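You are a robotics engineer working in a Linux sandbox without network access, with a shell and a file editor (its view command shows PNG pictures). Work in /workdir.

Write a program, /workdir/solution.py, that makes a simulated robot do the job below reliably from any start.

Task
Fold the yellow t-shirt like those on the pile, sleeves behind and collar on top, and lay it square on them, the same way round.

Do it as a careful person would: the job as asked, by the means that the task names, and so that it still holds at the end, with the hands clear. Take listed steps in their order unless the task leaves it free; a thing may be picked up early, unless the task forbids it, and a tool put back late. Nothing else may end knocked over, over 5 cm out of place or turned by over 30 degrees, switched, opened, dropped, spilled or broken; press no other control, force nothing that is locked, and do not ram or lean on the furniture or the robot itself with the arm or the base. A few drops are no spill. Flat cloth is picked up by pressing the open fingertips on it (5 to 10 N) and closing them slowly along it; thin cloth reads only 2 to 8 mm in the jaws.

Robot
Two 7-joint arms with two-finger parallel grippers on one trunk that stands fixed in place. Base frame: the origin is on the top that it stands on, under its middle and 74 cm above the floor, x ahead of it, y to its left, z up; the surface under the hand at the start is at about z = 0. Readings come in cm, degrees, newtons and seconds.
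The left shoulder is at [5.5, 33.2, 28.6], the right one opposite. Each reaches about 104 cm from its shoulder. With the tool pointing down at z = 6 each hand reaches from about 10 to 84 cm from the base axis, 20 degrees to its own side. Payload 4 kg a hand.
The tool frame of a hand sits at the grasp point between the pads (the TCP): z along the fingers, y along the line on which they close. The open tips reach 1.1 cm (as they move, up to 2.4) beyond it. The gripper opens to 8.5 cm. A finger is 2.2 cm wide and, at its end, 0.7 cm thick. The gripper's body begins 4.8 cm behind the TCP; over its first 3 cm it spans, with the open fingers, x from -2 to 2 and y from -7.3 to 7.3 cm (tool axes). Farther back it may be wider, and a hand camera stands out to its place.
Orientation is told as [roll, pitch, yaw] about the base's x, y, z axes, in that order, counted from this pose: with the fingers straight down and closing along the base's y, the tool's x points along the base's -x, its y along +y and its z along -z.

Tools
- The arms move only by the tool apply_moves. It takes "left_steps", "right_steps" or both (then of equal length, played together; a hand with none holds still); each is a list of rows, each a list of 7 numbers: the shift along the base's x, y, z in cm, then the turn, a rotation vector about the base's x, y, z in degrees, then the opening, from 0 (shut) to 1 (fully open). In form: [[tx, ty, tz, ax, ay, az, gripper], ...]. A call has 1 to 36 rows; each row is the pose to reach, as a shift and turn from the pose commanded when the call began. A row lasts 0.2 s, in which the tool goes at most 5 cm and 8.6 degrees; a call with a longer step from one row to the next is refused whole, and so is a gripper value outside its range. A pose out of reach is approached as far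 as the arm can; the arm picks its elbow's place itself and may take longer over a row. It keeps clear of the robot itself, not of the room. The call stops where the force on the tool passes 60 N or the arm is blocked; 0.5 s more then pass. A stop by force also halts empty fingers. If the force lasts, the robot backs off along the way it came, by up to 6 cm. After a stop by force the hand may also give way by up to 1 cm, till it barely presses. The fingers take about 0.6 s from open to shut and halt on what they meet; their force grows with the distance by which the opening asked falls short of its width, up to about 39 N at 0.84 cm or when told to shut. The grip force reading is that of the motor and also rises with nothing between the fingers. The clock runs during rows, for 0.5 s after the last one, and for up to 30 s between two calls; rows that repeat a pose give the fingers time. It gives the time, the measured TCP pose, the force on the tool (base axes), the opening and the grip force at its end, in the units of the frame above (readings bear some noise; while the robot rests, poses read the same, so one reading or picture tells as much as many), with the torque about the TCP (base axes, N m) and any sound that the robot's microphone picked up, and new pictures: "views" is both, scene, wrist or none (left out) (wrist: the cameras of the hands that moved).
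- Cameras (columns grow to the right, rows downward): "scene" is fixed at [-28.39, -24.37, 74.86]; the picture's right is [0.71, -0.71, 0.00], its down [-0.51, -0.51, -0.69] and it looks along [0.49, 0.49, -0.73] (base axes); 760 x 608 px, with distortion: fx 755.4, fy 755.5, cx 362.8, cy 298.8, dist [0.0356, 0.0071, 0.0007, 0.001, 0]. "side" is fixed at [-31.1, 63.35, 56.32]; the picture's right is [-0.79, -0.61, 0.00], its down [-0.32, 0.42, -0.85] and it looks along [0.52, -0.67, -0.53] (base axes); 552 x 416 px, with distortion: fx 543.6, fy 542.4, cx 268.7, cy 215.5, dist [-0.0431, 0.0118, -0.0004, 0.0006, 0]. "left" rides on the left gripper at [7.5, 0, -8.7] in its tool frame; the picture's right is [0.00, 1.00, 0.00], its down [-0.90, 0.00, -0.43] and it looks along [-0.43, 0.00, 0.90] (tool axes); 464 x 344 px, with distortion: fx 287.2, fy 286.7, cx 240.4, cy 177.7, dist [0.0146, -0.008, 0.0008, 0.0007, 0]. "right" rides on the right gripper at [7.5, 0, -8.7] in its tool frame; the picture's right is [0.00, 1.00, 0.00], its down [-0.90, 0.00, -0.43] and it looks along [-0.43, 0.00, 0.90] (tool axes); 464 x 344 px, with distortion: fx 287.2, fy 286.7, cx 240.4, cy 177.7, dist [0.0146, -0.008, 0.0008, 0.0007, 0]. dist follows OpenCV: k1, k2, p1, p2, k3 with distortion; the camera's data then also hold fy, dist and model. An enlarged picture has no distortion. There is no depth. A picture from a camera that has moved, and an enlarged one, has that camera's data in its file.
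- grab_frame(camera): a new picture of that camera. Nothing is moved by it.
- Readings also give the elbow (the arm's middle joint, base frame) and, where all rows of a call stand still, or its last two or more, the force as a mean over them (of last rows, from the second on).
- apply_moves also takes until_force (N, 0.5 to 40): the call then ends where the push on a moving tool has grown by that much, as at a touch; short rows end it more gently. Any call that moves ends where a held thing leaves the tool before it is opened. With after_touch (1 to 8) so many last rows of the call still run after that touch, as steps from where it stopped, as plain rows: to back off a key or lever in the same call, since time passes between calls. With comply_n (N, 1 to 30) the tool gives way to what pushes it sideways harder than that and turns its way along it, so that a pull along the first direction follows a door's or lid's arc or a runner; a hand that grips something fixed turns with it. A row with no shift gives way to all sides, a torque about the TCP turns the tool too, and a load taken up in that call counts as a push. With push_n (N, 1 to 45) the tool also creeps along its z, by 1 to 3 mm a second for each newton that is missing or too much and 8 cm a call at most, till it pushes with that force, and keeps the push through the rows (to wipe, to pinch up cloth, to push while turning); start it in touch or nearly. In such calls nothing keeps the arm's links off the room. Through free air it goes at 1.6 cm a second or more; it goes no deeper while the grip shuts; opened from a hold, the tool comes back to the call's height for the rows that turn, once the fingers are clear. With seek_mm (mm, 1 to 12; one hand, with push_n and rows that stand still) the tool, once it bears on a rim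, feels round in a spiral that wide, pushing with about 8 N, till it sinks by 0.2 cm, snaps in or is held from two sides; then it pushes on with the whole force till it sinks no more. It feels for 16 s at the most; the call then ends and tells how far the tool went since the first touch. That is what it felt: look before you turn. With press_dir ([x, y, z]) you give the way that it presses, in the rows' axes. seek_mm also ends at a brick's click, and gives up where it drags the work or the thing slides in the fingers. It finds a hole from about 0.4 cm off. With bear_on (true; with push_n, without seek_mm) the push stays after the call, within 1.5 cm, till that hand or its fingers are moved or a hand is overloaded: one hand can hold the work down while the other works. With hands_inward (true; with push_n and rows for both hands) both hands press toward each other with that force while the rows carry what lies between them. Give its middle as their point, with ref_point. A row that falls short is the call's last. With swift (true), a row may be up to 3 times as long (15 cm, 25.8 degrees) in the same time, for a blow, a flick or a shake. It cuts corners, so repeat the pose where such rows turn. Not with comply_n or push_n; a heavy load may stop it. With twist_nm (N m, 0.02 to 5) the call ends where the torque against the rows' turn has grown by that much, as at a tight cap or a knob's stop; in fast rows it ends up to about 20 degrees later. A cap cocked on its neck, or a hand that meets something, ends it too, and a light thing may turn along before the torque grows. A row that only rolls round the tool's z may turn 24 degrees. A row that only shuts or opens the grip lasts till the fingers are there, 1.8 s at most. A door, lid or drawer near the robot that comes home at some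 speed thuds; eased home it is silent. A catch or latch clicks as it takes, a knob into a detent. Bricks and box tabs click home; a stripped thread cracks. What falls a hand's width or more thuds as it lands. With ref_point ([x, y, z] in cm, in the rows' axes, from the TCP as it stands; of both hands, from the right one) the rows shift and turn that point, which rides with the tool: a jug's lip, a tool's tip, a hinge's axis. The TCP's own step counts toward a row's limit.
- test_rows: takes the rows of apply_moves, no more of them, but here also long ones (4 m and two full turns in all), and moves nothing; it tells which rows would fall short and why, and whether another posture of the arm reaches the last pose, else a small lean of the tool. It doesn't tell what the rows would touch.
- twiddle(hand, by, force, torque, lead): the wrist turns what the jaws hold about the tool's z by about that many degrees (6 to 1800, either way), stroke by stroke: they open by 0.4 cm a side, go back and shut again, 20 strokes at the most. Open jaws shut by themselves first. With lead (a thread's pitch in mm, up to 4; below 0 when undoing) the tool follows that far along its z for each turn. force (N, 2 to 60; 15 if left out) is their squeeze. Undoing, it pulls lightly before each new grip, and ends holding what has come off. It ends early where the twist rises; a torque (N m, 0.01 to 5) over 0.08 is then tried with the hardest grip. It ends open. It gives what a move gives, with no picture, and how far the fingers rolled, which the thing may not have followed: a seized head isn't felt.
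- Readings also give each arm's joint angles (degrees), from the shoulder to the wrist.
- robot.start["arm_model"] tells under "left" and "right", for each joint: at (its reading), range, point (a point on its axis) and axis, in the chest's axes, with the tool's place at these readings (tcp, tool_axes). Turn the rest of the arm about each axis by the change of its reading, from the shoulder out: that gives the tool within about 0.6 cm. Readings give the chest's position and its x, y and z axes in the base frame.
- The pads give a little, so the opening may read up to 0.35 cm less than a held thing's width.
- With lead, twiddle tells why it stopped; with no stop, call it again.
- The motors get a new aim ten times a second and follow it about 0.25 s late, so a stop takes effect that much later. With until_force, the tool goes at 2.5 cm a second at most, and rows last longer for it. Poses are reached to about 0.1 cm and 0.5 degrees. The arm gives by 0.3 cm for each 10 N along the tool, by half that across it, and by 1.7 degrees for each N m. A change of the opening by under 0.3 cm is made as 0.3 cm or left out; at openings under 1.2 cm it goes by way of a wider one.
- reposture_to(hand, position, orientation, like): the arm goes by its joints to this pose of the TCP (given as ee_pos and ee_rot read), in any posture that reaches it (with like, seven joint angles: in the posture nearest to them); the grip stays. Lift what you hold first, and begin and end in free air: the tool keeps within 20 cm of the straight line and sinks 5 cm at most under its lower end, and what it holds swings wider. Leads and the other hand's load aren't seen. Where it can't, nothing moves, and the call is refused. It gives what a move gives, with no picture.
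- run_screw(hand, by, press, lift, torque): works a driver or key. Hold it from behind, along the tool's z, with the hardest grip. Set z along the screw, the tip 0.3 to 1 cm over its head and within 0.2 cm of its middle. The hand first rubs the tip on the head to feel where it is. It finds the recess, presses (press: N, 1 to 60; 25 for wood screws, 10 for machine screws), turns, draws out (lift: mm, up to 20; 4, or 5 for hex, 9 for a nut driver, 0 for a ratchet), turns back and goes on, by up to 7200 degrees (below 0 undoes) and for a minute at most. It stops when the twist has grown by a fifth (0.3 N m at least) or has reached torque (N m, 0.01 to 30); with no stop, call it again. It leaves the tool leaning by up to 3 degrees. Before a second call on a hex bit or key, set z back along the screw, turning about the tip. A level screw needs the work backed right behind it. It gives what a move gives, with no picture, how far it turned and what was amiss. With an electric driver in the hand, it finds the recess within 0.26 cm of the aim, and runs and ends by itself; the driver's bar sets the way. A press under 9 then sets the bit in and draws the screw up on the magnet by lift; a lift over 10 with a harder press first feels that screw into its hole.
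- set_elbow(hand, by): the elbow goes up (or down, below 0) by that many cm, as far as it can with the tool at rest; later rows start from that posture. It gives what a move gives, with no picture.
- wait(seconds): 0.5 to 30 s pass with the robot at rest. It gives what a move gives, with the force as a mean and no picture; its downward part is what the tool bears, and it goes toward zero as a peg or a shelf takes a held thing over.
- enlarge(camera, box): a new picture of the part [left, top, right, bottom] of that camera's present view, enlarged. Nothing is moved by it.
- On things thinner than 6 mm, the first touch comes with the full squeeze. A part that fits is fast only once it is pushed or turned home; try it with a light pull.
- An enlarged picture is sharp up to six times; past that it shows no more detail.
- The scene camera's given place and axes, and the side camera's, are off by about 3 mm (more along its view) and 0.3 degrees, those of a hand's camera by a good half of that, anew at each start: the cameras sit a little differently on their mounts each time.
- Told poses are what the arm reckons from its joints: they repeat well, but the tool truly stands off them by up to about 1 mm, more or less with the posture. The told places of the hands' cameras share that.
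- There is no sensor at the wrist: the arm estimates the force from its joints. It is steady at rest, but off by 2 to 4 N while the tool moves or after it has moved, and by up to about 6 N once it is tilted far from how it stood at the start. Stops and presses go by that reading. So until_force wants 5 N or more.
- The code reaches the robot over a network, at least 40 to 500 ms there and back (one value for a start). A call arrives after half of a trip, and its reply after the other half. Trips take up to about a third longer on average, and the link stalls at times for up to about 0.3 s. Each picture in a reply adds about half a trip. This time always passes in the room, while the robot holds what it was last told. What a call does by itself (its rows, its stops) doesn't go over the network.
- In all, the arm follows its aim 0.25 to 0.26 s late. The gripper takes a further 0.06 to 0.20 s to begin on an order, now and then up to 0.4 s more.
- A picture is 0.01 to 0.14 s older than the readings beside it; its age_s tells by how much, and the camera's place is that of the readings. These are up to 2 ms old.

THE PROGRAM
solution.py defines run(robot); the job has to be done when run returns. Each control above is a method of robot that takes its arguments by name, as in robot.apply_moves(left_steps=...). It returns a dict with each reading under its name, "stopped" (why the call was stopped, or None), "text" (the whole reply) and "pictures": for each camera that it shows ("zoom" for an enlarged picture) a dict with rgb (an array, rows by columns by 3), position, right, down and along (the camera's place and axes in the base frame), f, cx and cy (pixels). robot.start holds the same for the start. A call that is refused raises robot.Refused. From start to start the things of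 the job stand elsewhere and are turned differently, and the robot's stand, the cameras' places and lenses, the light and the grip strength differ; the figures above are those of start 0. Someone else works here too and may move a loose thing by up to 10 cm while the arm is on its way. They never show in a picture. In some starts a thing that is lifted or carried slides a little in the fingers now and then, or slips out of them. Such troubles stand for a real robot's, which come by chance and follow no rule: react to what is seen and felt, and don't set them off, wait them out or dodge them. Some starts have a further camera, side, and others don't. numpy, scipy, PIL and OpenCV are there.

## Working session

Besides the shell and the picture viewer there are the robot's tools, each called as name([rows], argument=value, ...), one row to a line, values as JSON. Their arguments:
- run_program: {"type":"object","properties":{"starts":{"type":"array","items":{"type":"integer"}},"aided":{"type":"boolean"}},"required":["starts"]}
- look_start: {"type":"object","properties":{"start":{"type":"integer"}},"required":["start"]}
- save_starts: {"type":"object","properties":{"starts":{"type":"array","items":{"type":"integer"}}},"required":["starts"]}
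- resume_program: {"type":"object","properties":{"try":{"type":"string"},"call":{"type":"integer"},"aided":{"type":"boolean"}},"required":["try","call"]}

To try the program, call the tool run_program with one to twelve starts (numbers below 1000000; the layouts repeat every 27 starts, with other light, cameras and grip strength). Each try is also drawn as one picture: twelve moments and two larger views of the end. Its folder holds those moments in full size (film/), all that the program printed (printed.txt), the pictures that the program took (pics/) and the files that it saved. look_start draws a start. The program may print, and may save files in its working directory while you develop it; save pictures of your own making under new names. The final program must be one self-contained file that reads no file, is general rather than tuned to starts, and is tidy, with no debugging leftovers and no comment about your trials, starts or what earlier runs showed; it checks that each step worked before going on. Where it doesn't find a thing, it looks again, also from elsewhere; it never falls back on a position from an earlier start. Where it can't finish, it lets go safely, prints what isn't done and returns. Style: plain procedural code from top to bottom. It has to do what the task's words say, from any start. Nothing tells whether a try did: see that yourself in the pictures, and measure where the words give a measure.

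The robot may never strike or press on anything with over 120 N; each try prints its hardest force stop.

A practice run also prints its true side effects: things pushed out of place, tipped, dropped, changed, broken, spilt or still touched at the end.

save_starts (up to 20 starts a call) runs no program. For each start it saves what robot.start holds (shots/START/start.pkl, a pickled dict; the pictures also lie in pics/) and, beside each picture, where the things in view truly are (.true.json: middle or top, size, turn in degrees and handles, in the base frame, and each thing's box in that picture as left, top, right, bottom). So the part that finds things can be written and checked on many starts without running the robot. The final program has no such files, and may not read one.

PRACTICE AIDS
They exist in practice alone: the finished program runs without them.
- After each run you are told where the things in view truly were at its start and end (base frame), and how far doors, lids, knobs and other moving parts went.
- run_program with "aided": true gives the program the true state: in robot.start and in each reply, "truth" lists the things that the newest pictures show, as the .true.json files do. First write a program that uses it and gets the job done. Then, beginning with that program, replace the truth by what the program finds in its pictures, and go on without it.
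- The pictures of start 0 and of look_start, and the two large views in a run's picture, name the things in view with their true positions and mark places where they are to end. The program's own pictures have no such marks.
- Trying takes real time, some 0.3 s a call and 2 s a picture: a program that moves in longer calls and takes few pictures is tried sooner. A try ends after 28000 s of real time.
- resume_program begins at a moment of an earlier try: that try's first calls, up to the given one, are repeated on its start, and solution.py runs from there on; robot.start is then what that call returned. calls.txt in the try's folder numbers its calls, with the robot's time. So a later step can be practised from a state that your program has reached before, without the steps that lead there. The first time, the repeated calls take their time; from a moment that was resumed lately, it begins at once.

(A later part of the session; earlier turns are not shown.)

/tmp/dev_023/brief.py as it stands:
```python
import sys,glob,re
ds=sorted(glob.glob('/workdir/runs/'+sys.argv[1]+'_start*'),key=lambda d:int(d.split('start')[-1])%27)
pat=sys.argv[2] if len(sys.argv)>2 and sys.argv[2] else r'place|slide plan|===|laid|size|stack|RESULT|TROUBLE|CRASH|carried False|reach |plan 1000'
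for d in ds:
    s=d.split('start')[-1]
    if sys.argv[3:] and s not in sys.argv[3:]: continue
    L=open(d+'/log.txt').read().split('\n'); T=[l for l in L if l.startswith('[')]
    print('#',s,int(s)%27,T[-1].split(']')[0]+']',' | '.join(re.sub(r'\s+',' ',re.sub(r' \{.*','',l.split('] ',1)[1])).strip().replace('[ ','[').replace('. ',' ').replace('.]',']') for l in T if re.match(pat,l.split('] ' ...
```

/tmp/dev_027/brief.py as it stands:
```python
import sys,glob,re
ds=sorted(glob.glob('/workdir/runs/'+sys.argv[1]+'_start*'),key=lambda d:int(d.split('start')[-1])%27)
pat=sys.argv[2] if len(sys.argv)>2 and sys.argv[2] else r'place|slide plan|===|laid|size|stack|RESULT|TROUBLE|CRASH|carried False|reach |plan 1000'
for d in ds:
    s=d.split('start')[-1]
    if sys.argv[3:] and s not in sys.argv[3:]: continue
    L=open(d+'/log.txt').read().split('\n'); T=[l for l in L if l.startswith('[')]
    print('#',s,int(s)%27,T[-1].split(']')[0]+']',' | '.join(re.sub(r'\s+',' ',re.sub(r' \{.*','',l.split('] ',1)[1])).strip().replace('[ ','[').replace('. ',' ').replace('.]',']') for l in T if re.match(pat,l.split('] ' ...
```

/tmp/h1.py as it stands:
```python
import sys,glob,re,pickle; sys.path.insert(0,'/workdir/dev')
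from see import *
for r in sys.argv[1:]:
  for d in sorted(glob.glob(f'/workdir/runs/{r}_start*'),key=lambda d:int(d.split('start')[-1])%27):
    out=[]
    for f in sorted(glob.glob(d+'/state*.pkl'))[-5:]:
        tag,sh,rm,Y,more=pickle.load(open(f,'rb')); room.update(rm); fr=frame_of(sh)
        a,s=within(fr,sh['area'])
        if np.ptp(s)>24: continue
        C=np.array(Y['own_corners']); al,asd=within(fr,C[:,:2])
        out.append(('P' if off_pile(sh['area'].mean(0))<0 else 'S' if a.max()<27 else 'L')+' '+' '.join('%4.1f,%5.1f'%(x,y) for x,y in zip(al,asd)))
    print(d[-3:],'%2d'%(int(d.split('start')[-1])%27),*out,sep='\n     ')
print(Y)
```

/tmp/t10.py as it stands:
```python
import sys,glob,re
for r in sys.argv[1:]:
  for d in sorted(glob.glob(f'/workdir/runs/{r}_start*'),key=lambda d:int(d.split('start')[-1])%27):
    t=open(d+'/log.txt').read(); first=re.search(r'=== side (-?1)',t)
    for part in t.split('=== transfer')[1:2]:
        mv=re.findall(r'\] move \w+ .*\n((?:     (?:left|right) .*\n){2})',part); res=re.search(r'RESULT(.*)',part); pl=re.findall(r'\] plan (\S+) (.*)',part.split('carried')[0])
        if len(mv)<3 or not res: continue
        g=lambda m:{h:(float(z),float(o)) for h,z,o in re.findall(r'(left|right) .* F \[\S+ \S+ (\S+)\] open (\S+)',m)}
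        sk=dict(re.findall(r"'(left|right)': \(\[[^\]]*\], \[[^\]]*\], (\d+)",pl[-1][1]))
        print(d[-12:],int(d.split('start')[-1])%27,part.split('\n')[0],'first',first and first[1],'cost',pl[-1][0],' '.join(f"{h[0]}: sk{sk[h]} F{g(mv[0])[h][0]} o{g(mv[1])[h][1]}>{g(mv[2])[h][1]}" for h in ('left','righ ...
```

run_program(starts=[684,690,695,677,681,701,678,692,696,682,697,693], aided=true)

```text
start 684: the program ran to its end; ended at 745 s after 293 calls; force stops 0; side effects: none; picture: runs/030_start684/film.png
truly, at the start (base frame, cm): yellow t-shirt middle [8.5, -14.7, 2.3], its own corners (two of the hem, then the upper outer ends) [[3.9, -22.5, 0.2], [12.9, -21.4, 1.5], [18.7, -16.6, 1.1], [-1.4, -10.4, 0.1]], the middle of its top edge [18.2, -9.1, 1.4], 24% lying open; folded white t-shirt middle [43.6, -20.8, 3.0], turned -31.0 degrees; folded teal t-shirt middle [43.2, -19.8, 1.0], turned -34.0 degrees
truly, at the end (base frame, cm): yellow t-shirt middle [43.1, -21.4, 5.8], its own corners (two of the hem, then the upper outer ends) [[44.0, -14.7, 4.6], [50.0, -18.3, 5.4], [42.8, -17.2, 5.5], [45.3, -16.8, 6.2]], the middle of its top edge [47.5, -13.7, 4.9], 26% lying open; folded white t-shirt middle [43.6, -20.8, 3.0], turned -31.0 degrees; folded teal t-shirt middle [43.2, -19.8, 1.0], turned -34.0 degrees

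start 690: the program ran to its end; ended at 530 s after 188 calls; force stops 0; side effects: none; picture: runs/030_start690/film.png
truly, at the start (base frame, cm): yellow t-shirt middle [4.6, -13.9, 2.3], its own corners (two of the hem, then the upper outer ends) [[0.4, -22.0, 0.2], [9.4, -20.4, 1.5], [14.9, -15.3, 1.1], [-5.4, -10.0, 0.1]], the middle of its top edge [14.1, -7.9, 1.4], 24% lying open; folded white t-shirt middle [43.3, -24.2, 3.0], turned -24.0 degrees; folded teal t-shirt middle [42.8, -23.3, 1.0], turned -27.0 degrees
truly, at the end (base frame, cm): yellow t-shirt middle [32.1, 0.9, 0.7], its own corners (two of the hem, then the upper outer ends) [[15.7, 18.6, 0.2], [18.2, -2.9, 0.2], [42.4, -12.6, 1.4], [21.1, -8.0, 0.1]], the middle of its top edge [44.4, -5.9, 0.2], 50% lying open
Not done: the shirt isn't laid out

start 695: the program ran to its end; ended at 599 s after 197 calls; force stops 0; side effects: none; picture: runs/030_start695/film.png
truly, at the start (base frame, cm): yellow t-shirt middle [6.8, -14.3, 2.3], its own corners (two of the hem, then the upper outer ends) [[2.3, -22.2, 0.2], [11.4, -20.9, 1.5], [17.0, -16.0, 1.1], [-3.1, -10.1, 0.1]], the middle of its top edge [16.4, -8.5, 1.4], 24% lying open; folded white t-shirt middle [43.9, -24.0, 3.0], turned -65.0 degrees; folded teal t-shirt middle [44.0, -23.6, 1.0], turned -68.0 degrees
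truly, at the end (base frame, cm): yellow t-shirt middle [42.3, -24.6, 5.6], its own corners (two of the hem, then the upper outer ends) [[46.9, -18.5, 4.4], [48.9, -26.4, 4.5], [44.3, -21.8, 4.4], [42.8, -21.2, 6.2]], the middle of its top edge [53.1, -20.9, 4.2], 28% lying open; folded white t-shirt middle [43.9, -24.0, 3.0], turned -65.0 degrees; folded teal t-shirt middle [44.0, -23.6, 1.0], turned -68.0 degrees

start 677: the program ran to its end; ended at 559 s after 198 calls; force stops 0; side effects: none; picture: runs/030_start677/film.png
truly, at the start (base frame, cm): yellow t-shirt middle [12.6, -12.8, 2.3], its own corners (two of the hem, then the upper outer ends) [[6.7, -19.7, 0.2], [15.9, -20.2, 1.5], [22.4, -16.4, 1.1], [3.7, -6.8, 0.1]], the middle of its top edge [23.1, -8.9, 1.4], 24% lying open; folded white t-shirt middle [41.9, -21.6, 3.0], turned -34.0 degrees; folded teal t-shirt middle [41.5, -20.6, 1.0], turned -37.0 degrees
truly, at the end (base frame, cm): yellow t-shirt middle [42.0, -22.1, 5.7], its own corners (two of the hem, then the upper outer ends) [[43.9, -14.6, 4.3], [48.1, -18.4, 4.5], [45.4, -25.1, 5.6], [47.1, -21.2, 7.6]], the middle of its top edge [46.3, -14.4, 4.8], 26% lying open; folded white t-shirt middle [41.9, -21.6, 3.0], turned -34.0 degrees; folded teal t-shirt middle [41.5, -20.6, 1.0], turned -37.0 degrees

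start 681: the program ran to its end; ended at 633 s after 250 calls; force stops 0; side effects: none; picture: runs/030_start681/film.png
truly, at the start (base frame, cm): yellow t-shirt middle [9.9, -13.3, 2.3], its own corners (two of the hem, then the upper outer ends) [[5.0, -21.0, 0.2], [14.1, -20.2, 1.5], [20.1, -15.7, 1.1], [0.3, -8.6, 0.1]], the middle of its top edge [19.9, -8.1, 1.4], 24% lying open; folded white t-shirt middle [41.2, -22.5, 3.0], turned -26.0 degrees; folded teal t-shirt middle [40.6, -21.5, 1.0], turned -29.0 degrees
truly, at the end (base frame, cm): yellow t-shirt middle [41.0, -22.3, 5.6], its own corners (two of the hem, then the upper outer ends) [[42.1, -16.0, 4.5], [47.1, -17.7, 4.7], [39.1, -16.6, 5.7], [46.2, -19.0, 7.0]], the middle of its top edge [44.0, -14.1, 4.5], 26% lying open; folded white t-shirt middle [41.2, -22.5, 3.0], turned -26.0 degrees; folded teal t-shirt middle [40.6, -21.5, 1.0], turned -29.0 degrees

start 701: the program ran to its end; ended at 481 s after 162 calls; force stops 0; side effects: none; picture: runs/030_start701/film.png
truly, at the start (base frame, cm): yellow t-shirt middle [9.3, -14.6, 2.3], its own corners (two of the hem, then the upper outer ends) [[4.3, -22.2, 0.2], [13.5, -21.6, 1.5], [19.4, -17.1, 1.1], [-0.3, -9.8, 0.1]], the middle of its top edge [19.3, -9.5, 1.4], 24% lying open; folded white t-shirt middle [41.3, -21.4, 3.0], turned -49.0 degrees; folded teal t-shirt middle [41.4, -20.7, 1.0], turned -52.0 degrees
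truly, at the end (base frame, cm): yellow t-shirt middle [40.8, -21.9, 5.4], its own corners (two of the hem, then the upper outer ends) [[42.3, -11.0, 4.4], [50.7, -25.3, 4.0], [41.0, -16.8, 5.6], [46.9, -21.5, 5.4]], the middle of its top edge [49.6, -15.5, 4.0], 31% lying open; folded white t-shirt middle [41.3, -21.4, 3.0], turned -49.0 degrees; folded teal t-shirt middle [41.4, -20.7, 1.0], turned -52.0 degrees

start 678: the program ran to its end; ended at 628 s after 245 calls; force stops 0; side effects: none; picture: runs/030_start678/film.png
truly, at the start (base frame, cm): yellow t-shirt middle [-14.7, 13.8, 2.3], its own corners (two of the hem, then the upper outer ends) [[-20.4, 6.7, 0.2], [-11.2, 6.5, 1.5], [-4.8, 10.4, 1.1], [-23.7, 19.6, 0.1]], the middle of its top edge [-4.2, 17.9, 1.4], 24% lying open; folded white t-shirt middle [22.4, -3.6, 3.0], turned -65.0 degrees; folded teal t-shirt middle [22.4, -3.2, 1.0], turned -68.0 degrees
truly, at the end (base frame, cm): yellow t-shirt middle [21.6, -4.1, 5.5], its own corners (two of the hem, then the upper outer ends) [[23.9, 7.5, 2.4], [29.1, -7.2, 4.6], [25.4, -1.4, 4.5], [27.3, -3.9, 5.7]], the middle of its top edge [29.5, 1.2, 4.2], 30% lying open; folded white t-shirt middle [22.3, -3.6, 3.0], turned -65.0 degrees; folded teal t-shirt middle [22.4, -3.2, 1.0], turned -68.0 degrees

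start 692: the program ran to its end; ended at 561 s after 232 calls; force stops 0; side effects: none; picture: runs/030_start692/film.png
truly, at the start (base frame, cm): yellow t-shirt middle [-13.0, 10.9, 2.3], its own corners (two of the hem, then the upper outer ends) [[-18.3, 3.5, 0.2], [-9.1, 3.8, 1.5], [-3.0, 8.1, 1.1], [-22.4, 16.1, 0.1]], the middle of its top edge [-2.8, 15.6, 1.4], 24% lying open; folded white t-shirt middle [25.2, -3.1, 3.0], turned -42.0 degrees; folded teal t-shirt middle [25.2, -2.3, 1.0], turned -44.0 degrees
truly, at the end (base frame, cm): yellow t-shirt middle [24.4, -3.6, 5.7], its own corners (two of the hem, then the upper outer ends) [[27.8, 5.3, 4.6], [29.3, -1.6, 4.5], [23.5, 0.5, 5.6], [30.8, -1.7, 5.9]], the middle of its top edge [32.5, 3.9, 4.0], 28% lying open; folded white t-shirt middle [25.2, -3.1, 3.0], turned -42.0 degrees; folded teal t-shirt middle [25.2, -2.3, 1.0], turned -44.0 degrees

start 696: the program ran to its end; ended at 696 s after 264 calls; force stops 0; side effects: none; picture: runs/030_start696/film.png
truly, at the start (base frame, cm): yellow t-shirt middle [-13.1, 13.0, 2.3], its own corners (two of the hem, then the upper outer ends) [[-18.8, 5.9, 0.2], [-9.6, 5.7, 1.5], [-3.3, 9.6, 1.1], [-22.2, 18.7, 0.1]], the middle of its top edge [-2.7, 17.1, 1.4], 24% lying open; folded white t-shirt middle [22.0, -4.0, 3.0], turned -68.0 degrees; folded teal t-shirt middle [22.0, -3.6, 1.0], turned -70.0 degrees
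truly, at the end (base frame, cm): yellow t-shirt middle [21.2, -5.1, 5.7], its own corners (two of the hem, then the upper outer ends) [[29.1, 3.4, 4.8], [27.7, -7.4, 5.6], [23.9, -2.2, 5.9], [25.9, -9.1, 6.9]], the middle of its top edge [30.7, -1.8, 4.2], 27% lying open; folded white t-shirt middle [22.0, -4.0, 3.0], turned -68.0 degrees; folded teal t-shirt middle [22.0, -3.6, 1.0], turned -70.0 degrees

start 682: the program ran to its end; ended at 524 s after 199 calls; force stops 0; side effects: none; picture: runs/030_start682/film.png
truly, at the start (base frame, cm): yellow t-shirt middle [13.1, 14.3, 2.3], its own corners (two of the hem, then the upper outer ends) [[4.1, 13.2, 0.2], [10.5, 6.7, 1.5], [17.9, 5.1, 1.1], [10.5, 24.7, 0.1]], the middle of its top edge [23.5, 10.0, 1.4], 24% lying open; folded white t-shirt middle [28.7, -22.3, 3.0], turned -103.0 degrees; folded teal t-shirt middle [29.1, -21.9, 1.0], turned -106.0 degrees
truly, at the end (base frame, cm): yellow t-shirt middle [26.6, -22.8, 5.6], its own corners (two of the hem, then the upper outer ends) [[37.5, -20.1, 4.6], [30.6, -29.8, 5.2], [32.1, -21.1, 6.8], [27.3, -28.5, 5.9]], the middle of its top edge [35.6, -25.1, 4.2], 26% lying open; folded white t-shirt middle [28.7, -22.3, 3.0], turned -103.0 degrees; folded teal t-shirt middle [29.1, -21.9, 1.0], turned -106.0 degrees

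start 697: the program ran to its end; ended at 397 s after 125 calls; force stops 0; side effects: tee is still touched; picture: runs/030_start697/film.png
truly, at the start (base frame, cm): yellow t-shirt middle [13.5, -12.7, 2.3], its own corners (two of the hem, then the upper outer ends) [[22.0, -9.5, 0.2], [14.2, -4.6, 1.5], [6.7, -4.8, 1.1], [18.4, -22.2, 0.1]], the middle of its top edge [2.4, -10.9, 1.4], 24% lying open
truly, at the end (base frame, cm): yellow t-shirt middle [-12.0, -24.8, 0.7], its own corners (two of the hem, then the upper outer ends) [[-33.6, -29.5, 0.2], [-23.2, -8.8, 0.5], [1.8, -10.0, 0.6], [-10.3, -43.2, 0.1]], the middle of its top edge [1.3, -30.0, 0.8], 83% lying open; folded teal t-shirt middle [-11.8, 22.5, 1.0], turned 86.0 degrees; folded white t-shirt middle [-11.2, 23.0, 3.0], turned 88.0 degrees
Not done: the shirt doesn't show whole

start 693: the program ran to its end; ended at 750 s after 265 calls; force stops 0; side effects: none; picture: runs/030_start693/film.png
truly, at the start (base frame, cm): yellow t-shirt middle [-6.9, -15.1, 2.3], its own corners (two of the hem, then the upper outer ends) [[2.1, -14.6, 0.2], [-3.8, -7.7, 1.5], [-11.0, -5.5, 1.1], [-5.2, -25.7, 0.1]], the middle of its top edge [-17.0, -10.0, 1.4], 24% lying open
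truly, at the end (base frame, cm): yellow t-shirt middle [-17.2, 26.1, 5.6], its own corners (two of the hem, then the upper outer ends) [[-25.0, 22.3, 4.6], [-24.7, 26.9, 4.9], [-21.3, 26.4, 5.6], [-21.0, 30.0, 5.9]], the middle of its top edge [-26.7, 27.7, 4.2], 25% lying open; folded white t-shirt middle [-18.7, 25.5, 3.0], turned 90.0 degrees; folded teal t-shirt middle [-19.3, 24.9, 1.0], turned 88.0 degrees
```

```bash
cd /workdir; python dev/brief.py 030; python /tmp/t10.py 030; python /tmp/h1.py 030 | grep -v '^     [LS]' | tr '\n' ' ' | sed 's/ \(6[0-9][0-9]\|70[0-9]\) /\n\1 /g'; python dev/states.py 030 '-3:' 40 320 2
```

```text
# 677 2 [2186s t=558.5] place [23 -5] 60 9.5 [17, 14, 12, 19, 15] | reach 1000.0 | slide plan 14.2 2.1 [12 -13 0] [30 9 -165] 2.0 | reach 12.9 | === lay 0.8 | laid 26.0 42.5 print 0 [1 1.3] | === spread [10.5 1.3] 0 | spread size [36.3 43 ] [0.3 1.1] True ahead 0.6 | flat size [36.3 43 ] [0.3 1.1] False | === side -1 [8.6 6.8] 2 | === side 1 [8.8 6.7] 2 | reach 16.2 | === half [37.3 16.8] [13.1 13.6 14.2 14.8 15.1 15.3 15.4 16.3 16.1 16.5 17 ] | stack [18.3 16.6] | reach 1000.0 | slide plan 10.0 4.8 [25 4 0] [23 -14 -165] 1.8 | reach 6.8 | === transfer [17.9 16.4] | RESULT [-0.1 -1 -0.6 -0.4] -1 [18.7 17.6] out 0.7
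# 678 3 [2147s t=628.0] place [-25 21] 60 6.0 [11, 10, 9, 4, 11] | reach 1000.0 | slide plan 11.7 3.5 [-15 13 0] [-23 23 120] 5.5 | reach 7.6 | === lay 0.71 | laid 26.6 41.4 print 0 [0.8 -0.9] | === spread [6.8 -0.9] -1 | spread size [37.6 42.9] [-0.7 0.7] True ahead -0.2 | flat size [37.6 42.9] [-0.7 0.7] False | === side -1 [8.6 6.8] 2 | === side 1 [8.8 6.5] 2 | reach 7.1 | === half [38 17] [15.5 15.8 15.8 16 16.4 16.4 16.7 16.8 16.8 17.1 17.1] | stack [19.2 17.4] | reach 1000.0 | slide plan 45.6 5.5 [-22 28 0] [8 16 120] 1.6 | reach 1000.0 | slide plan 28.8 6.8 [8 16 0] [-10 14 60] 1.6 | reach 20.4 | === transfer [18.7 17.4] | RESULT [-0.7 -0.2 0.9 1.2] -1 [19.4 20.7] out 0.8
# 681 6 [2482s t=632.6] place [25 -3] 53 9.5 [18, 9, 16, 23, 10] | reach 1000.0 | slide plan 9.2 3.0 [10 -14 0] [36 4 -195] 0.9 | reach 6.0 | === lay 0.67 | laid 26.5 44.6 print 0 [0.5 0.8] | === spread [10 0.8] -2 | spread size [35.8 43.4] [0.6 1.9] True ahead 0.2 | === pull 2.5 | spread size [37.3 43.4] [-0.8 0.5] True ahead 3.4 | flat size [37.3 43.4] [-0.8 0.5] False | === side -1 [8.6 6.8] 2 | === side 1 [9.1 6.8] 2 | reach 10.2 | === half [36.7 14.6] [12.6 12.8 13.4 14 14.2 14.4 14.5 14.4 14.3 14.5 14.3] | stack [17.8 14.8] | reach 1000.0 | slide plan 8.8 5.4 [33 6 0] [25 -8 -165] 3.4 | reach 3.5 | === transfer [18 14.8] | RESULT [-0.5 0.2 -1.6 -1.4] 0 [20.4 15.6] out 0.6 | === transfer [20.4 15.6] | RESULT [1.2 -0.8 -0.6 -1 ] 1 [20.9 16.8] out 1.9 | === transfer [20.9 16.8] | RESULT [0.8 -0.5 -0.1 -1.1] 3 [20.3 17.3] out 1.2
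# 682 7 [2083s t=524.1] place [29 11] 172 6.0 [8, 4, 9, 4, 10] | reach 36.5 | slide plan 5.9 3.0 [12 14 0] [28 4 -30] 2.8 | reach 3.8 | === lay 0.74 | laid 26.7 44.4 print 0 [-0.4 0.7] | === spread [5.6 0.7] 0 | spread size [35.7 42.8] [0.6 1.8] True ahead -0.2 | === pull 2.4 | spread size [37.3 42.5] [0.3 0.1] True ahead 3.4 | flat size [37.3 42.5] [0.3 0.1] False | === side 1 [8.6 6.8] 2 | === side -1 [8.8 6.6] 2 | reach 8.4 | === half [37.6 16.1] [13.1 13.9 14.3 14.5 14.8 15.1 15.3 15.5 15.5 16 16.2] | stack [18.7 15.8] | reach 16.8 | slide plan 8.1 4.0 [17 11 0] [25 -1 0] 3.4 | reach 4.7 | === transfer [18.7 15.8] | RESULT [-1.4 0.6 -1.6 0.7] -6 [18.4 17.2] out 0.4
# 684 9 [2520s t=745.4] place [25 -5] 60 6.0 [13, 10, 10, 12, 15] | reach 1000.0 | slide plan 9.9 2.8 [8 -15 0] [36 5 165] 1.8 | reach 11.4 | === lay 0.73 | laid 27.3 42.2 print 0 [-0 -1.2] | === spread [6 -1.2] 4 | spread size [34.2 40.8] [1.8 4 ] True ahead 0.0 | === pull -6 | spread size [34.9 36.1] [1.2 3.7] True ahead -7.9 | === pull 13.9 | spread size [37.1 41.1] [-0.5 1.1] True ahead 5.1 | === pull -6 | spread size [36.3 41.2] [0.2 2 ] True ahead -2.4 | flat size [36.3 41.2] [0.2 2 ] False | === side -1 [8.6 6.8] 2 | === side 1 [9 7] 2 | reach 13.9 | === half [36.9 16.2] [13.9 14.2 14.2 14.8 15.1 15.4 15.6 15.7 15.8 16.3 16.4] | stack [18.1 16.4] | reach 1000.0 | slide plan 8.8 5.0 [27 0 0] [27 -10 195] 2.0 | reach 5.0 | === transfer [18.3 16.1] | RESULT [-0.3 -0.6 0.1 -1.2] 2 [19.3 17.5] out 0.4
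# 690 15 [2065s t=529.5] place [25 -3] 60 6.0 [11, 11, 11, 14, 7] | reach 63.2 | slide plan 10.3 2.8 [5 -14 0] [33 6 -180] 1.5 | reach 26.3 | === lay 0.68 | carried False 2 11 | laid 26.0 19.4 print 0 [7 1.4] | reach 9.6 | === lay 0.23 | carried False 2 11 | laid 21.1 31.6 print 1 [8.5 -7.7] | reach 34.6 | slide plan 10.4 3.0 [34 -2 0] [34 0 -135] -1.8 | reach 33.7 | slide plan 10.7 2.1 [32 0 0] [38 0 135] 1.5 | reach 12.0 | === lay 0.73 | laid 17.4 41.2 print 0 [10.3 -0.9] | reach 15.8 | === lay 0.73 | laid 19.3 42.4 print 1 [8.6 -6.1] | TROUBLE the shirt isn't laid out
# 692 17 [2103s t=561.1] place [-25 21] 53 6.0 [9, 9, 9, 4, 13] | reach 51.6 | slide plan 9.9 4.0 [-13 10 0] [-21 14 120] 2.1 | reach 7.0 | === lay 0.69 | laid 26.0 43.7 print 0 [1.2 -2.1] | === spread [7.2 -2.1] 0 | spread size [37.1 42.3] [-0.1 1.1] True ahead 0.3 | flat size [37.1 42.3] [-0.1 1.1] False | === side -1 [8.6 6.8] 2 | === side 1 [9.1 6.6] 2 | reach 8.4 | === half [37.9 16.5] [14.2 14.7 15 15.5 16 16.4 16.5 16.3 16.3 16.5 16.6] | stack [18.8 16.6] | reach 1000.0 | slide plan 18.4 7.6 [-19 26 0] [-13 14 -180] 4.4 | reach 12.3 | === transfer [18.6 16.4] | RESULT [0.1 0.4 -0.7 -0.3] 2 [20.4 17 ] out 0.4
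# 693 18 [2431s t=749.6] place [-19 -21] -45 6.0 [20, 29, 16, 17, 13] | reach 1000.0 | slide plan 26.9 4.1 [-7 -15 0] [-25 -17 -30] 3.1 | reach 23.4 | === lay 0.83 | laid 25.7 44.0 print 0 [1.2 -0.1] | === spread [7.2 -0.1] -1 | spread size [35.7 42.7] [0.6 1.7] True ahead -0.1 | === pull 2.3 | spread size [37 43] [-0.1 0.5] True ahead 3.1 | flat size [37 43] [-0.1 0.5] False | === side 1 [8.6 6.8] 2 | === side -1 [9.3 7.3] 2 | reach 14.7 | === half [37.1 15.4] [13.2 13.6 14 14.4 14.8 15 15.3 15.2 15 15.3 15.4] | stack [18.4 15.6] | reach 1000.0 | slide plan 13.1 6.2 [-9 -30 0] [-27 6 45] 0.7 | reach 6.8 | === transfer [18.7 16.2] | RESULT [-1.4 0.3 -1.4 -0.5] -2 [19.1 16.6] out 0.4
# 695 20 [2177s t=598.6] place [25 -5] 60 6.0 [19, 11, 10, 12, 7] | reach 1000.0 | slide plan 8.7 2.8 [7 -15 0] [31 3 -165] 1.6 | reach 6.0 | === lay 0.73 | laid 26.5 44.2 print 0 [-0.5 0.6] | === spread [5.5 0.6] -1 | spread size [37 42.8] [0 1.2] True ahead -0.5 | flat size [37 42.8] [0 1.2] False | === side -1 [8.6 6.8] 2 | === side 1 [8.9 6.6] 2 | reach 15.5 | === half [38.3 15.4] [13.9 14.5 15 15.4 15.4 15.4 15.3 15.2 15.1 15.3 15.1] | stack [19.2 15.6] | reach 31.6 | slide plan 8.4 4.3 [30 -1 0] [30 -5 135] 3.6 | reach 4.7 | === transfer [19.5 15.7] | RESULT [-0.8 0.9 -0.9 -0.9] 1 [20.6 16 ] out 0.4
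# 696 21 [2430s t=696.4] place [-25 23] 53 6.0 [10, 9, 8, 8, 10] | reach 55.0 | slide plan 11.5 2.3 [-13 13 0] [-19 31 135] 3.7 | reach 9.4 | === lay 0.7 | laid 26.9 43.2 print 0 [-0.6 -0.7] | === spread [5.4 -0.7] -1 | spread size [36.5 42.5] [0.3 1.8] True ahead -0.6 | === pull 2.2 | spread size [36.9 42 ] [-0.2 1.4] True ahead 2.0 | flat size [36.9 42 ] [-0.2 1.4] False | === side -1 [8.6 6.8] 2 | === side 1 [9.5 6.9] 2 | reach 8.5 | === half [37.6 16 ] [14.1 14.7 15 15.4 15.6 15.8 15.8 15.6 15.5 16 16 ] | stack [18.5 16.4] | reach 1000.0 | slide plan 31.1 7.6 [-18 32 0] [-16 14 180] 6.0 | reach 33.3 | slide plan 31.4 6.2 [-16 13 0] [-18 15 0] 7.0 | reach 25.9 | === transfer [18.8 16.4] | RESULT [-0.1 0 -1.1 0.6] -5 [19.7 17.1] out 0.3
# 697 22 [1161s t=396.8] place [-15 -23] -30 9.5 [65, 48, 60, 15, 39] | reach 1000.0 | slide plan 43.7 5.9 [14 -12 0] [-22 -14 -45] 1.6 | reach 40.1 | slide plan 42.4 4.2 [-21 -14 0] [-23 -16 0] 7.1 | reach 37.9 | === lay 0.63 | laid 27.0 44.3 print 0 [-0.6 -1.2] | === spread [8.9 -1.2] 1 | TROUBLE the shirt doesn't show whole
# 701 26 [2214s t=480.5] place [25 -3] 53 9.5 [18, 9, 17, 23, 12] | reach 44.7 | slide plan 9.7 2.7 [9 -15 0] [37 7 165] 1.5 | reach 8.4 | === lay 0.82 | laid 26.9 43.8 print 0 [-0.3 0.6] | === spread [9.2 0.6] -1 | spread size [37.6 42.8] [-0.5 0.7] True ahead 0.4 | flat size [37.6 42.8] [-0.5 0.7] False | === side -1 [8.6 6.8] 2 | === side 1 [8.9 6.6] 2 | reach 11.4 | === half [37.4 16.4] [13.6 15.4 15.8 16.1 16.3 16.3 16.3 16.1 16.3 16.5 16.3] | stack [18.7 17.1] | reach 28.2 | slide plan 9.5 4.8 [29 3 0] [21 -13 180] 2.4 | reach 6.8 | === transfer [18.9 17.3] | RESULT [-0.1 0.1 0.2 0.2] -2 [19.7 18.9] out 0.7
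030_start677 2  [17.9 16.4]  first -1 cost 6.8 l: sk0 F8.8 o0.73>0.68 r: sk0 F9.8 o0.57>0.51 |  [-0.1 -1. -0.6 -0.4] -1 [18.7 17.6] out 0.7 
030_start678 3  [18.7 17.4]  first -1 cost 20.0 l: sk0 F8.2 o0.64>0.56 r: sk0 F6.8 o0.8>0.68 |  [-0.7 -0.2 0.9 1.2] -1 [19.4 20.7] out 0.8 
030_start681 6  [18.  14.8]  first -1 cost 3.4 l: sk0 F6.4 o0.6>0.6 r: sk0 F7.3 o0.64>0.56 |  [-0.5 0.2 -1.6 -1.4] 0 [20.4 15.6] out 0.6 
030_start682 7  [18.7 15.8]  first 1 cost 4.7 l: sk0 F9.1 o0.53>0.53 r: sk0 F9.8 o0.53>0.47 |  [-1.4 0.6 -1.6 0.7] -6 [18.4 17.2] out 0.4 
030_start684 9  [18.3 16.1]  first -1 cost 5.2 l: sk0 F8.1 o0.67>0.63 r: sk0 F8.4 o0.63>0.61 |  [-0.3 -0.6 0.1 -1.2] 2 [19.3 17.5] out 0.4 
030_start692 17  [18.6 16.4]  first -1 cost 11.3 l: sk0 F11.1 o0.81>0.73 r: sk0 F7.9 o0.73>0.67 |  [ 0.1 0.4 -0.7 -0.3] 2 [20.4 17. ] out 0.4 
030_start693 18  [18.7 16.2]  first 1 cost 6.9 l: sk0 F8.4 o0.59>0.59 r: sk0 F8.4 o0.56>0.45 |  [-1.4 0.3 -1.4 -0.5] -2 [19.1 16.6] out 0.4 
030_start695 20  [19.5 15.7]  first -1 cost 4.7 l: sk0 F7.0 o0.6>0.6 r: sk0 F7.1 o0.6>0.6 |  [-0.8 0.9 -0.9 -0.9] 1 [20.6 16. ] out 0.4 
030_start696 21  [18.8 16.4]  first -1 cost 26.7 l: sk0 F9.8 o0.55>0.48 r: sk0 F7.4 o0.68>0.59 |  [-0.1 0. -1.1 0.6] -5 [19.7 17.1] out 0.3 
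030_start701 26  [18.9 17.3]  first -1 cost 6.7 l: sk0 F8.5 o0.69>0.51 r: sk0 F9.8 o0.63>0.6 |  [-0.1 0.1 0.2 0.2] -2 [19.7 18.9] out 0.7 
677       2      P 15.9,  2.4 15.0, -3.2  7.9, -4.6 12.1, -3.9
678       3      P 16.4,  9.8 14.5, -5.7 13.8,  1.2 14.4, -1.9
681       6      P 15.5,  1.7 15.8, -2.8 12.0,  4.7 13.8, -3.6      P 15.0,  2.1 15.6, -2.9 12.7,  4.9 14.3, -3.0      P 15.8,  1.7 16.0, -3.6 14.2,  4.2 14.5, -3.2
682       7      P 18.0,  5.6 14.2, -5.6 13.1,  3.1 10.6, -5.3
684       9      P 15.0,  2.0 14.4, -5.0 12.2,  2.0 13.7, -0.1
690      15
692      17      P 17.9,  3.7 13.7, -2.0 11.4,  3.8 14.6, -3.2
693      18      P 16.5,  3.7 16.2, -0.9 12.8, -0.3 12.4, -3.9
695      20      P 16.1,  4.1 14.8, -4.0 12.4,  2.1 11.3,  3.3
696      21      P 18.7,  6.0 14.4, -4.0 12.2,  2.1 12.2, -5.1
697      22
701      26      P 17.4,  7.3 14.3, -9.0 12.6,  3.8 13.9, -3.6 {'name': 'yellow t-shirt', 'centre': [40.8, -21.9, 5.4], 'corners': [[39.7, -33.6, 5.8], [54.0, -21.6, 4.2], [42.4, -9.0, 4.4], [29.2, -20.7, 5.7]], 'top_z': 7.5, 'own_corners': [[42.3, -11.0, 4.4], [50.7, -25.3, 4.0], [41.0, -16.8, 5.6], [46.9, -21.5, 5.4]], 'lies_open': 0.31, 'neck': [49.6, -15.5, 4.0]} 
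```

View /workdir/dev/v.png

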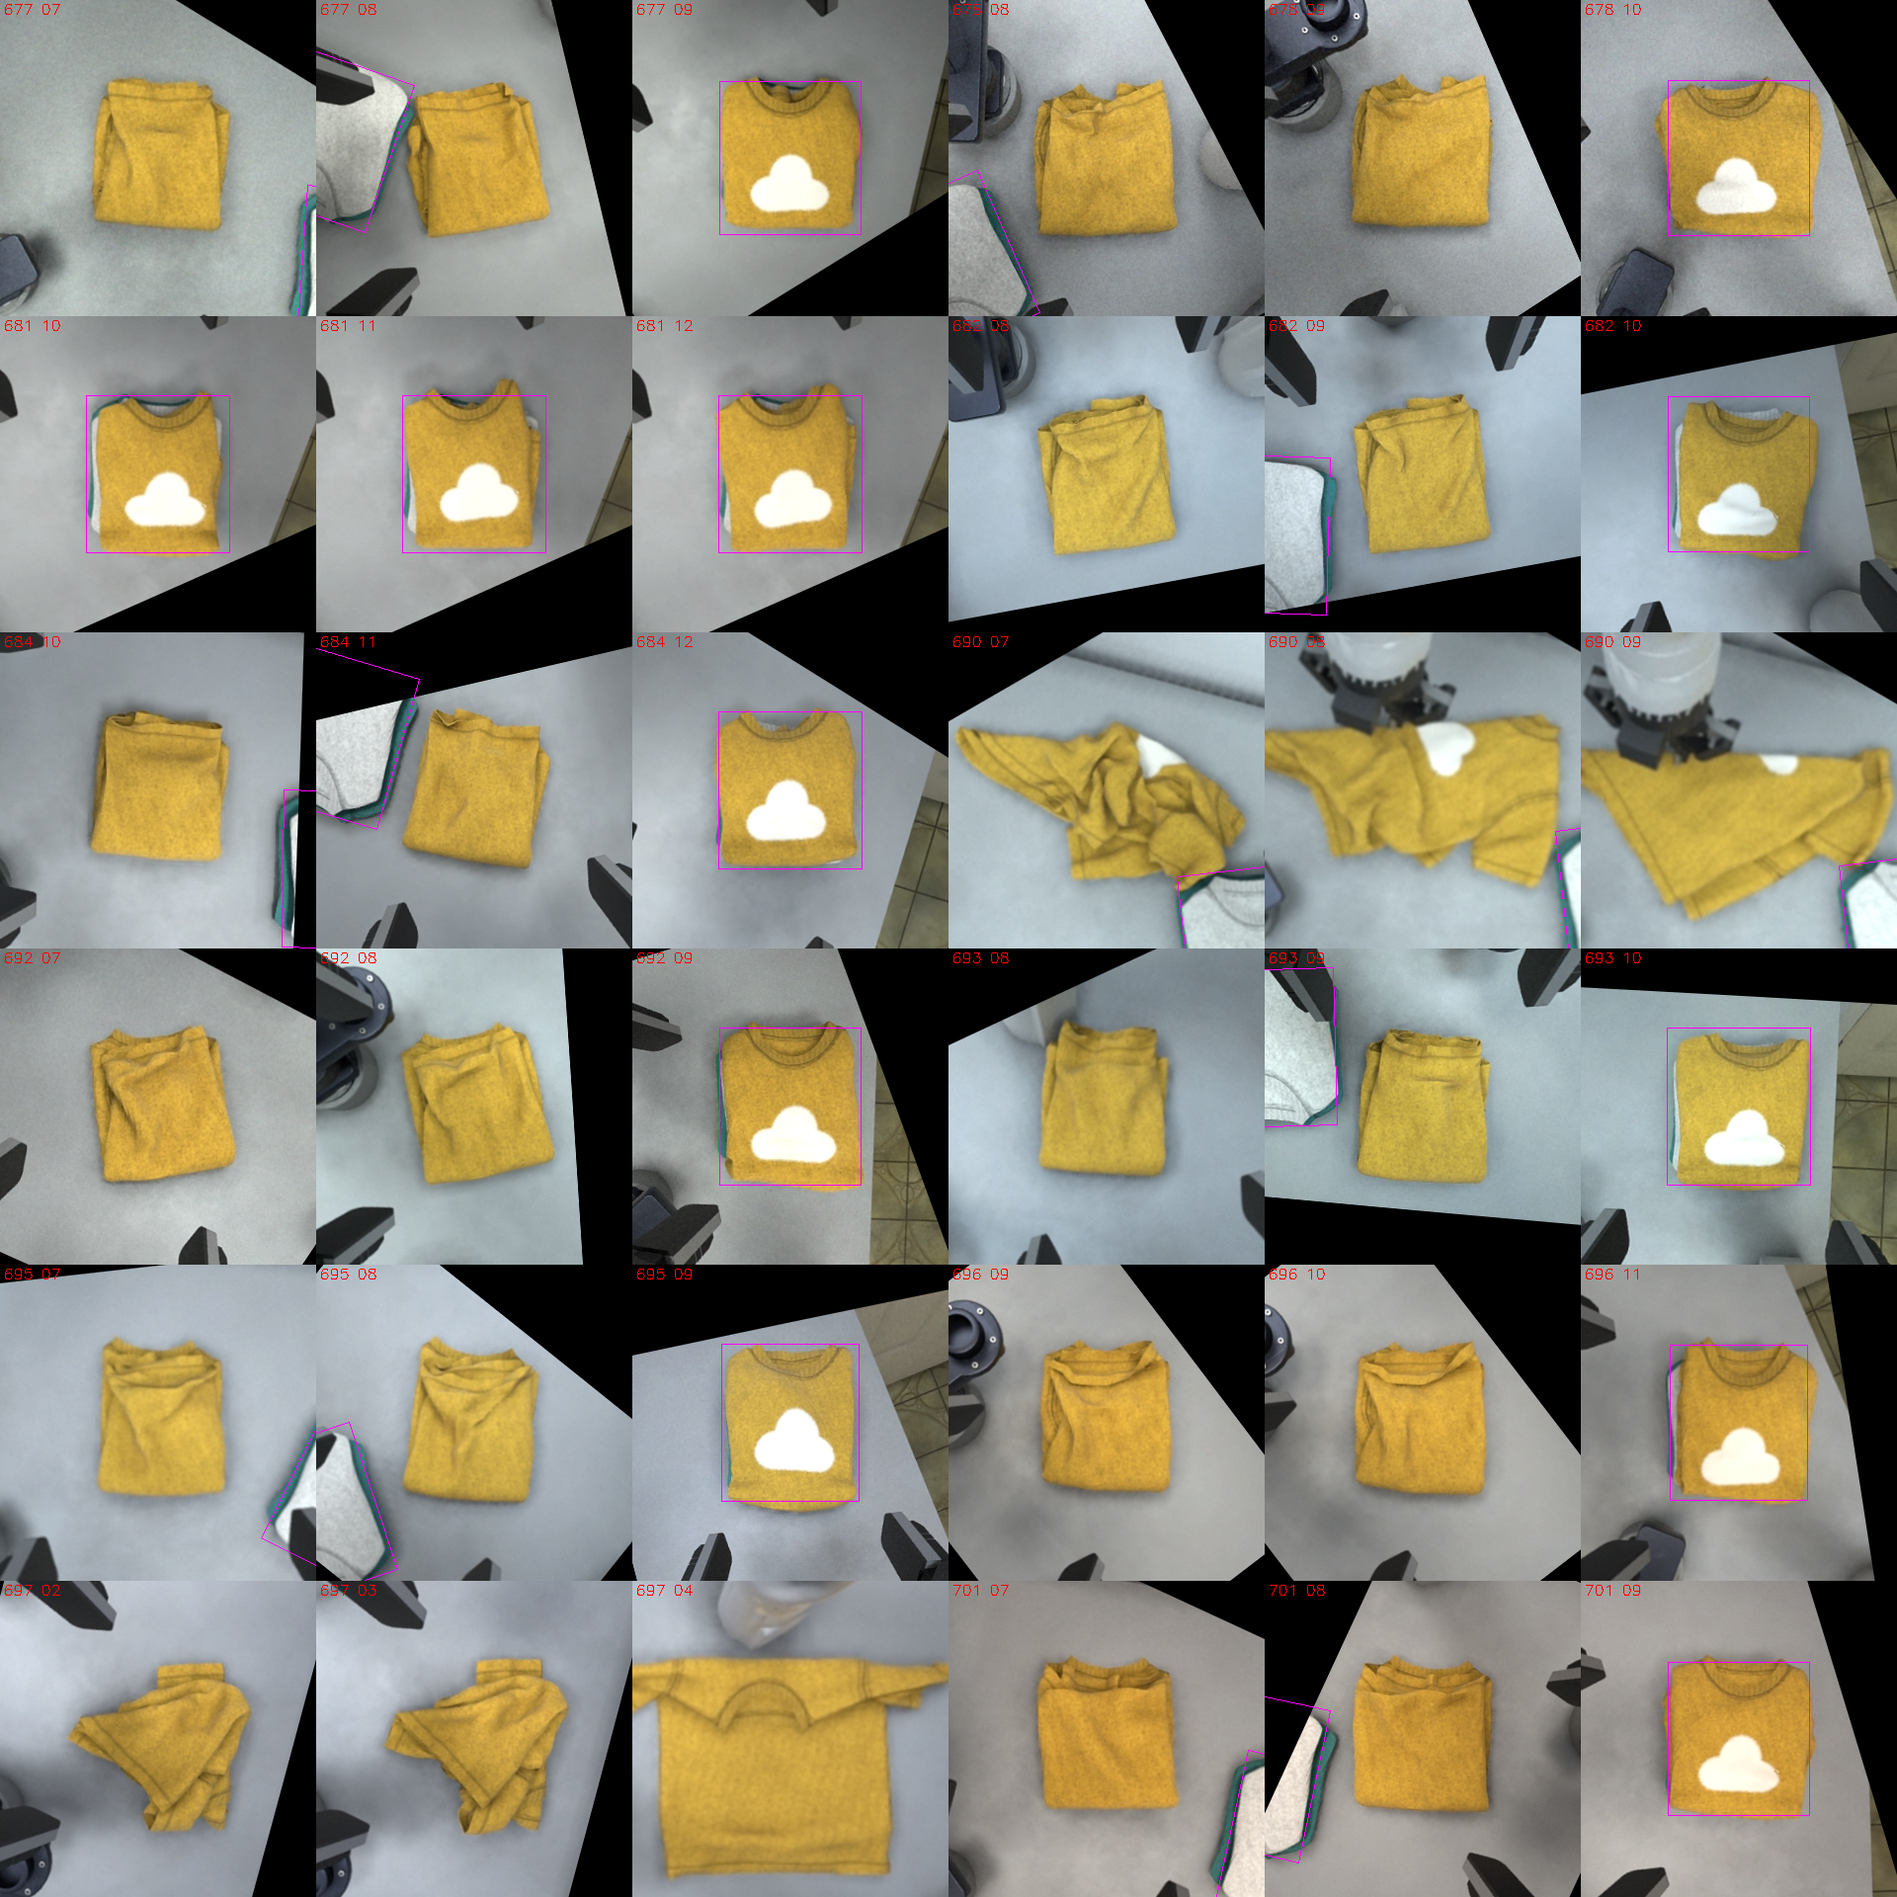

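```bash
cd /workdir; awk '/reach 63.2/{f=1} f' runs/030_start690/log.txt | grep -v '\] hop\|own' | awk '/=== lay/{n++} n>=1 && n<=2' | cut -c1-260 | head -90
```

```text
[620s t=230.1] === lay 0.68 
[621s t=230.1] plan 26.3 {'right': ([39.7, -0.3, 0.1], [0.0, 0.0, -1.0], 150), 'left': ([32.5, 17.2, 0.1], [0.17, 0.01, -0.98], 0)} 
[645s t=247.5] test every row is in reach 
[646s t=247.5] moved? 0.0 0.08000000000000002 235.12000000000003 
[663s t=249.6] move True 
     right [39.82, -0.26, 2.94] [0.3, -0.5, 88.8] F [-0.5, -1.7, 12.7] open 3.16 [44, 43, 1, 102, -2, 36, -133]
     left [32.14, 17.08, 2.8] [-0.2, -10.1, 2.8] F [-0.3, -0.1, 10.1] open 3.19 [46, 32, 12, 141, 15, 0, 125]
[788s t=255.3] move True 
     right [39.7, -0.18, 2.97] [0.2, -0.4, 88.8] F [-3.7, -0.5, 11.7] open 0.53 [45, 43, 1, 101, -2, 36, -133]
     left [32.25, 16.88, 2.89] [-0.3, -10.1, 2.7] F [-0.6, -1.6, 8.9] open 0.15 [46, 32, 12, 141, 15, 0, 125]
[870s t=259.5] move False STOP stopped in row 18 (left hand): the arm was blocked; the commanded pose is now the measured one
     right [4.22, -8.27, 34.23] [6.9, -30.5, 84.6] F [12.1, -6.7, -1.8] open 0.31 [61, -33, -9, 128, -23, 58, -156]
     left [28.44, -18.04, 33.81] [-11.1, 14.0, -2.6] F [-13.1, 8.9, -0.1] open 0.15 [49, 34, -15, 57, -9, 87, 120]
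[912s t=263.5] move True 
     right [39.22, 0.1, 3.61] [0.3, -0.6, 89.8] F [-1.3, 1.8, 2.0] open 0.31 [45, 42, 1, 102, -2, 36, -133]
     left [32.98, 17.12, 3.65] [-0.8, -10.6, 2.8] F [-0.1, -0.6, 1.4] open 0.12 [44, 30, 11, 140, 18, 1, 124]
[935s t=266.0] move True 
     right [39.22, 0.0, 12.66] [0.8, -0.5, 89.8] F [-1.7, 0.6, -1.3] open 3.13 [45, 33, 1, 97, -2, 50, -133]
     left [33.01, 17.08, 12.56] [-0.8, -10.6, 2.9] F [-0.8, 0.2, 0.0] open 3.13 [43, 13, 8, 135, 10, 24, 133]
[935s t=266.0] carried False 2 11 
[947s t=273.2] look right 0.4 
[949s t=274.5] move True 
     right [23.31, 2.02, 24.72] [-0.1, 25.7, -150.2] F [-1.2, 1.3, -1.3] open 8.53 [82, 4, 4, 121, 29, 41, -68]
[952s t=276.4] move True 
     right [23.31, 2.01, 24.72] [-0.1, 25.7, -150.2] F [-1.2, 1.3, -1.3] open 3.16 [82, 4, 4, 121, 29, 41, -68]
[959s t=281.8] look right 1.7 
[961s t=283.3] move True 
     right [10.04, -7.93, 32.51] [7.6, 35.8, -146.0] F [-1.1, 1.0, -2.3] open 8.53 [130, -8, 4, 122, 36, 79, -106]
[964s t=284.8] move True 
     right [10.04, -7.93, 32.51] [7.6, 35.8, -146.0] F [-1.2, 1.1, -2.3] open 3.13 [130, -8, 4, 122, 36, 79, -106]
[964s t=284.8] shirt 2 [30.6  2.3] 327 hidden 0 slant 0.14 
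[964s t=284.8] laid 26.0 19.4 print 0 [7.  1.4] 
[982s t=299.7] look right 1.8 
[984s t=301.2] move True 
     right [41.41, -7.69, 28.1] [-12.3, 31.0, -65.7] F [-2.1, 1.8, 0.5] open 8.53 [9, 30, -11, 82, -23, 86, 103]
[986s t=302.7] move True 
     right [41.42, -7.69, 28.1] [-12.3, 31.0, -65.7] F [-2.1, 1.6, 0.5] open 3.13 [9, 30, -11, 82, -23, 86, 103]
[986s t=302.7] shirt 1 [30.1  2.3] 320 hidden 0 slant 0.36 
[987s t=302.7] reach 9.6 
[987s t=302.7] === lay 0.23 
[987s t=302.7] plan 9.6 {'left': ([30.7, 16.8, 0.1], [0.0, 0.0, -1.0], 150), 'right': ([38.5, 0.1, 0.1], [0.0, 0.0, -1.0], 30)} 
[1008s t=319.4] test every row is in reach 
[1009s t=319.4] moved? 0.0 0.0 245.44000000000005 
[1032s t=321.5] move True 
     left [30.78, 16.81, 2.59] [-0.3, -0.2, 30.0] F [-0.3, 1.6, 7.7] open 3.16 [45, 33, 16, 136, -34, 15, 152]
     right [38.53, 0.13, 3.06] [0.1, -0.7, 89.8] F [-2.3, -0.9, 14.2] open 3.19 [46, 42, 2, 103, -3, 34, -132]
[1066s t=323.8] move True 
     left [30.94, 16.69, 2.71] [-0.6, -0.1, 30.0] F [-0.6, -1.7, 7.3] open 0.15 [44, 32, 16, 135, -34, 15, 152]
     right [38.39, 0.18, 3.08] [0.2, -0.5, 89.6] F [-3.4, -0.3, 14.6] open 0.43 [46, 42, 2, 103, -3, 35, -133]
[1137s t=327.7] move False STOP stopped in row 17 (left hand): the arm was blocked; the commanded pose is now the measured one
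     left [8.01, -8.36, 33.03] [3.1, 6.8, 32.2] F [14.9, -6.9, 0.9] open 0.15 [94, 14, 16, 87, -12, 80, 72]
     right [34.01, -23.08, 32.74] [3.6, -1.7, 92.5] F [-16.2, 10.0, -2.1] open 0.4 [26, 1, 9, 102, -3, 80, -103]
[1209s t=331.4] move True 
     left [29.88, 17.16, 3.26] [1.3, 0.6, 29.5] F [0.3, 0.2, 1.0] open 0.15 [47, 32, 18, 135, -30, 18, 148]
     right [39.34, -0.22, 3.58] [-1.0, 0.5, 89.3] F [-0.8, -0.4, 3.0] open 0.37 [47, 42, 2, 102, -1, 36, -135]
[1244s t=333.9] move True 
     left [29.87, 17.19, 12.35] [1.2, 0.6, 29.5] F [-0.3, 0.2, -0.9] open 3.16 [61, 17, 34, 130, -15, 38, 135]
     right [39.3, -0.22, 12.6] [-1.0, 0.5, 89.2] F [-0.8, -0.3, -0.1] open 3.16 [47, 32, 3, 98, -1, 49, -135]
[1244s t=333.9] carried False 2 11 
[1258s t=343.4] look right 0.3 
[1259s t=344.6] move True 
     right [19.22, 7.61, 29.92] [-0.1, 25.6, 150.0] F [-1.9, 0.2, -1.8] open 8.53 [93, 24, 8, 83, 20, 85, -119]
[1262s t=346.1] move True 
     right [19.22, 7.61, 29.92] [-0.1, 25.6, 150.0] F [-1.9, 0.2, -1.9] open 3.16 [93, 24, 8, 83, 20, 85, -119]
[1265s t=348.9] look right 0.7 
[1267s t=350.2] move True 
     right [34.87, -1.77, 31.54] [0.0, 13.4, 90.2] F [-1.3, -0.3, -1.5] open 8.53 [56, 24, 4, 76, 7, 91, -142]
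[1270s t=351.7] move True 
     right [34.87, -1.77, 31.54] [0.0, 13.4, 90.2] F [-1.4, -0.3, -1.5] open 3.16 [56, 24, 4, 76, 7, 91, -142]
[1270s t=351.7] shirt 2 [34.  -1.8] 395 hidden 0 slant 0.35 
[1270s t=351.7] laid 21.1 31.6 print 1 [ 8.5 -7.7] 
[1271s t=351.7] reach 34.6 
[1280s t=351.7] slide plan 10.4 3.0 [34. -2.  0.] [  34.    0. -135.] -1.8 
[1280s t=351.7] plan 0.6 {'right': ([34.0, -1.8, 1.0], [0.0, 0.0, -1.0], 0)} 
[1303s t=372.2] test every row is in reach 
[1305s t=373.8] move True 
     right [34.02, -1.82, 8.18] [0.1, 0.2, -90.0] F [-1.3, 2.9, -0.4] open 6.85 [48, 33, 0, 110, 0, 37, 42]
[1337s t=377.1] move False STOP stopped in row 7 (right hand): the force on the tool changed by as much as was asked; the commanded pose now lies on the
     right [33.98, -1.84, 2.55] [0.2, 0.2, -90.0] F [-0.9, 1.0, 2.5] open 6.85 [48, 39, 0, 112, 0, 28, 42]
[1400s t=381.5] move True 
     right [33.94, 0.08, 2.48] [0.2, 0.2, 135.2] F [-0.8, 0.5, 3.6] open 6.88 [74, 45, 36, 110, -41, 39, -58]
[1422s t=383.6] move True 
     right [33.93, 0.18, 12.48] [-0.3, 0.3, 135.1] F [-0.6, 1.7, -1.0] open 3.13 [80, 35, 45, 106, -31, 52, -66]
[1426s t=387.1] look right 0.3 
[1428s t=388.6] move True 
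     right [25.54, -6.73, 33.24] [0.0, 25.5, -150.0] F [-1.5, 1.3, -0.9] open 8.53 [75, -13, 6, 118, 21, 56, -48]
[1430s t=390.4] move True 
     right [25.54, -6.73, 33.24] [0.0, 25.5, -150.0] F [-1.5, 1.3, -1.0] open 3.16 [75, -13, 6, 118, 21, 56, -48]
[1430s t=390.4] shirt 1 [31.5  0.3] 383 hidden 0 slant 0.15 
[1431s t=390.4] reach 33.7 
```

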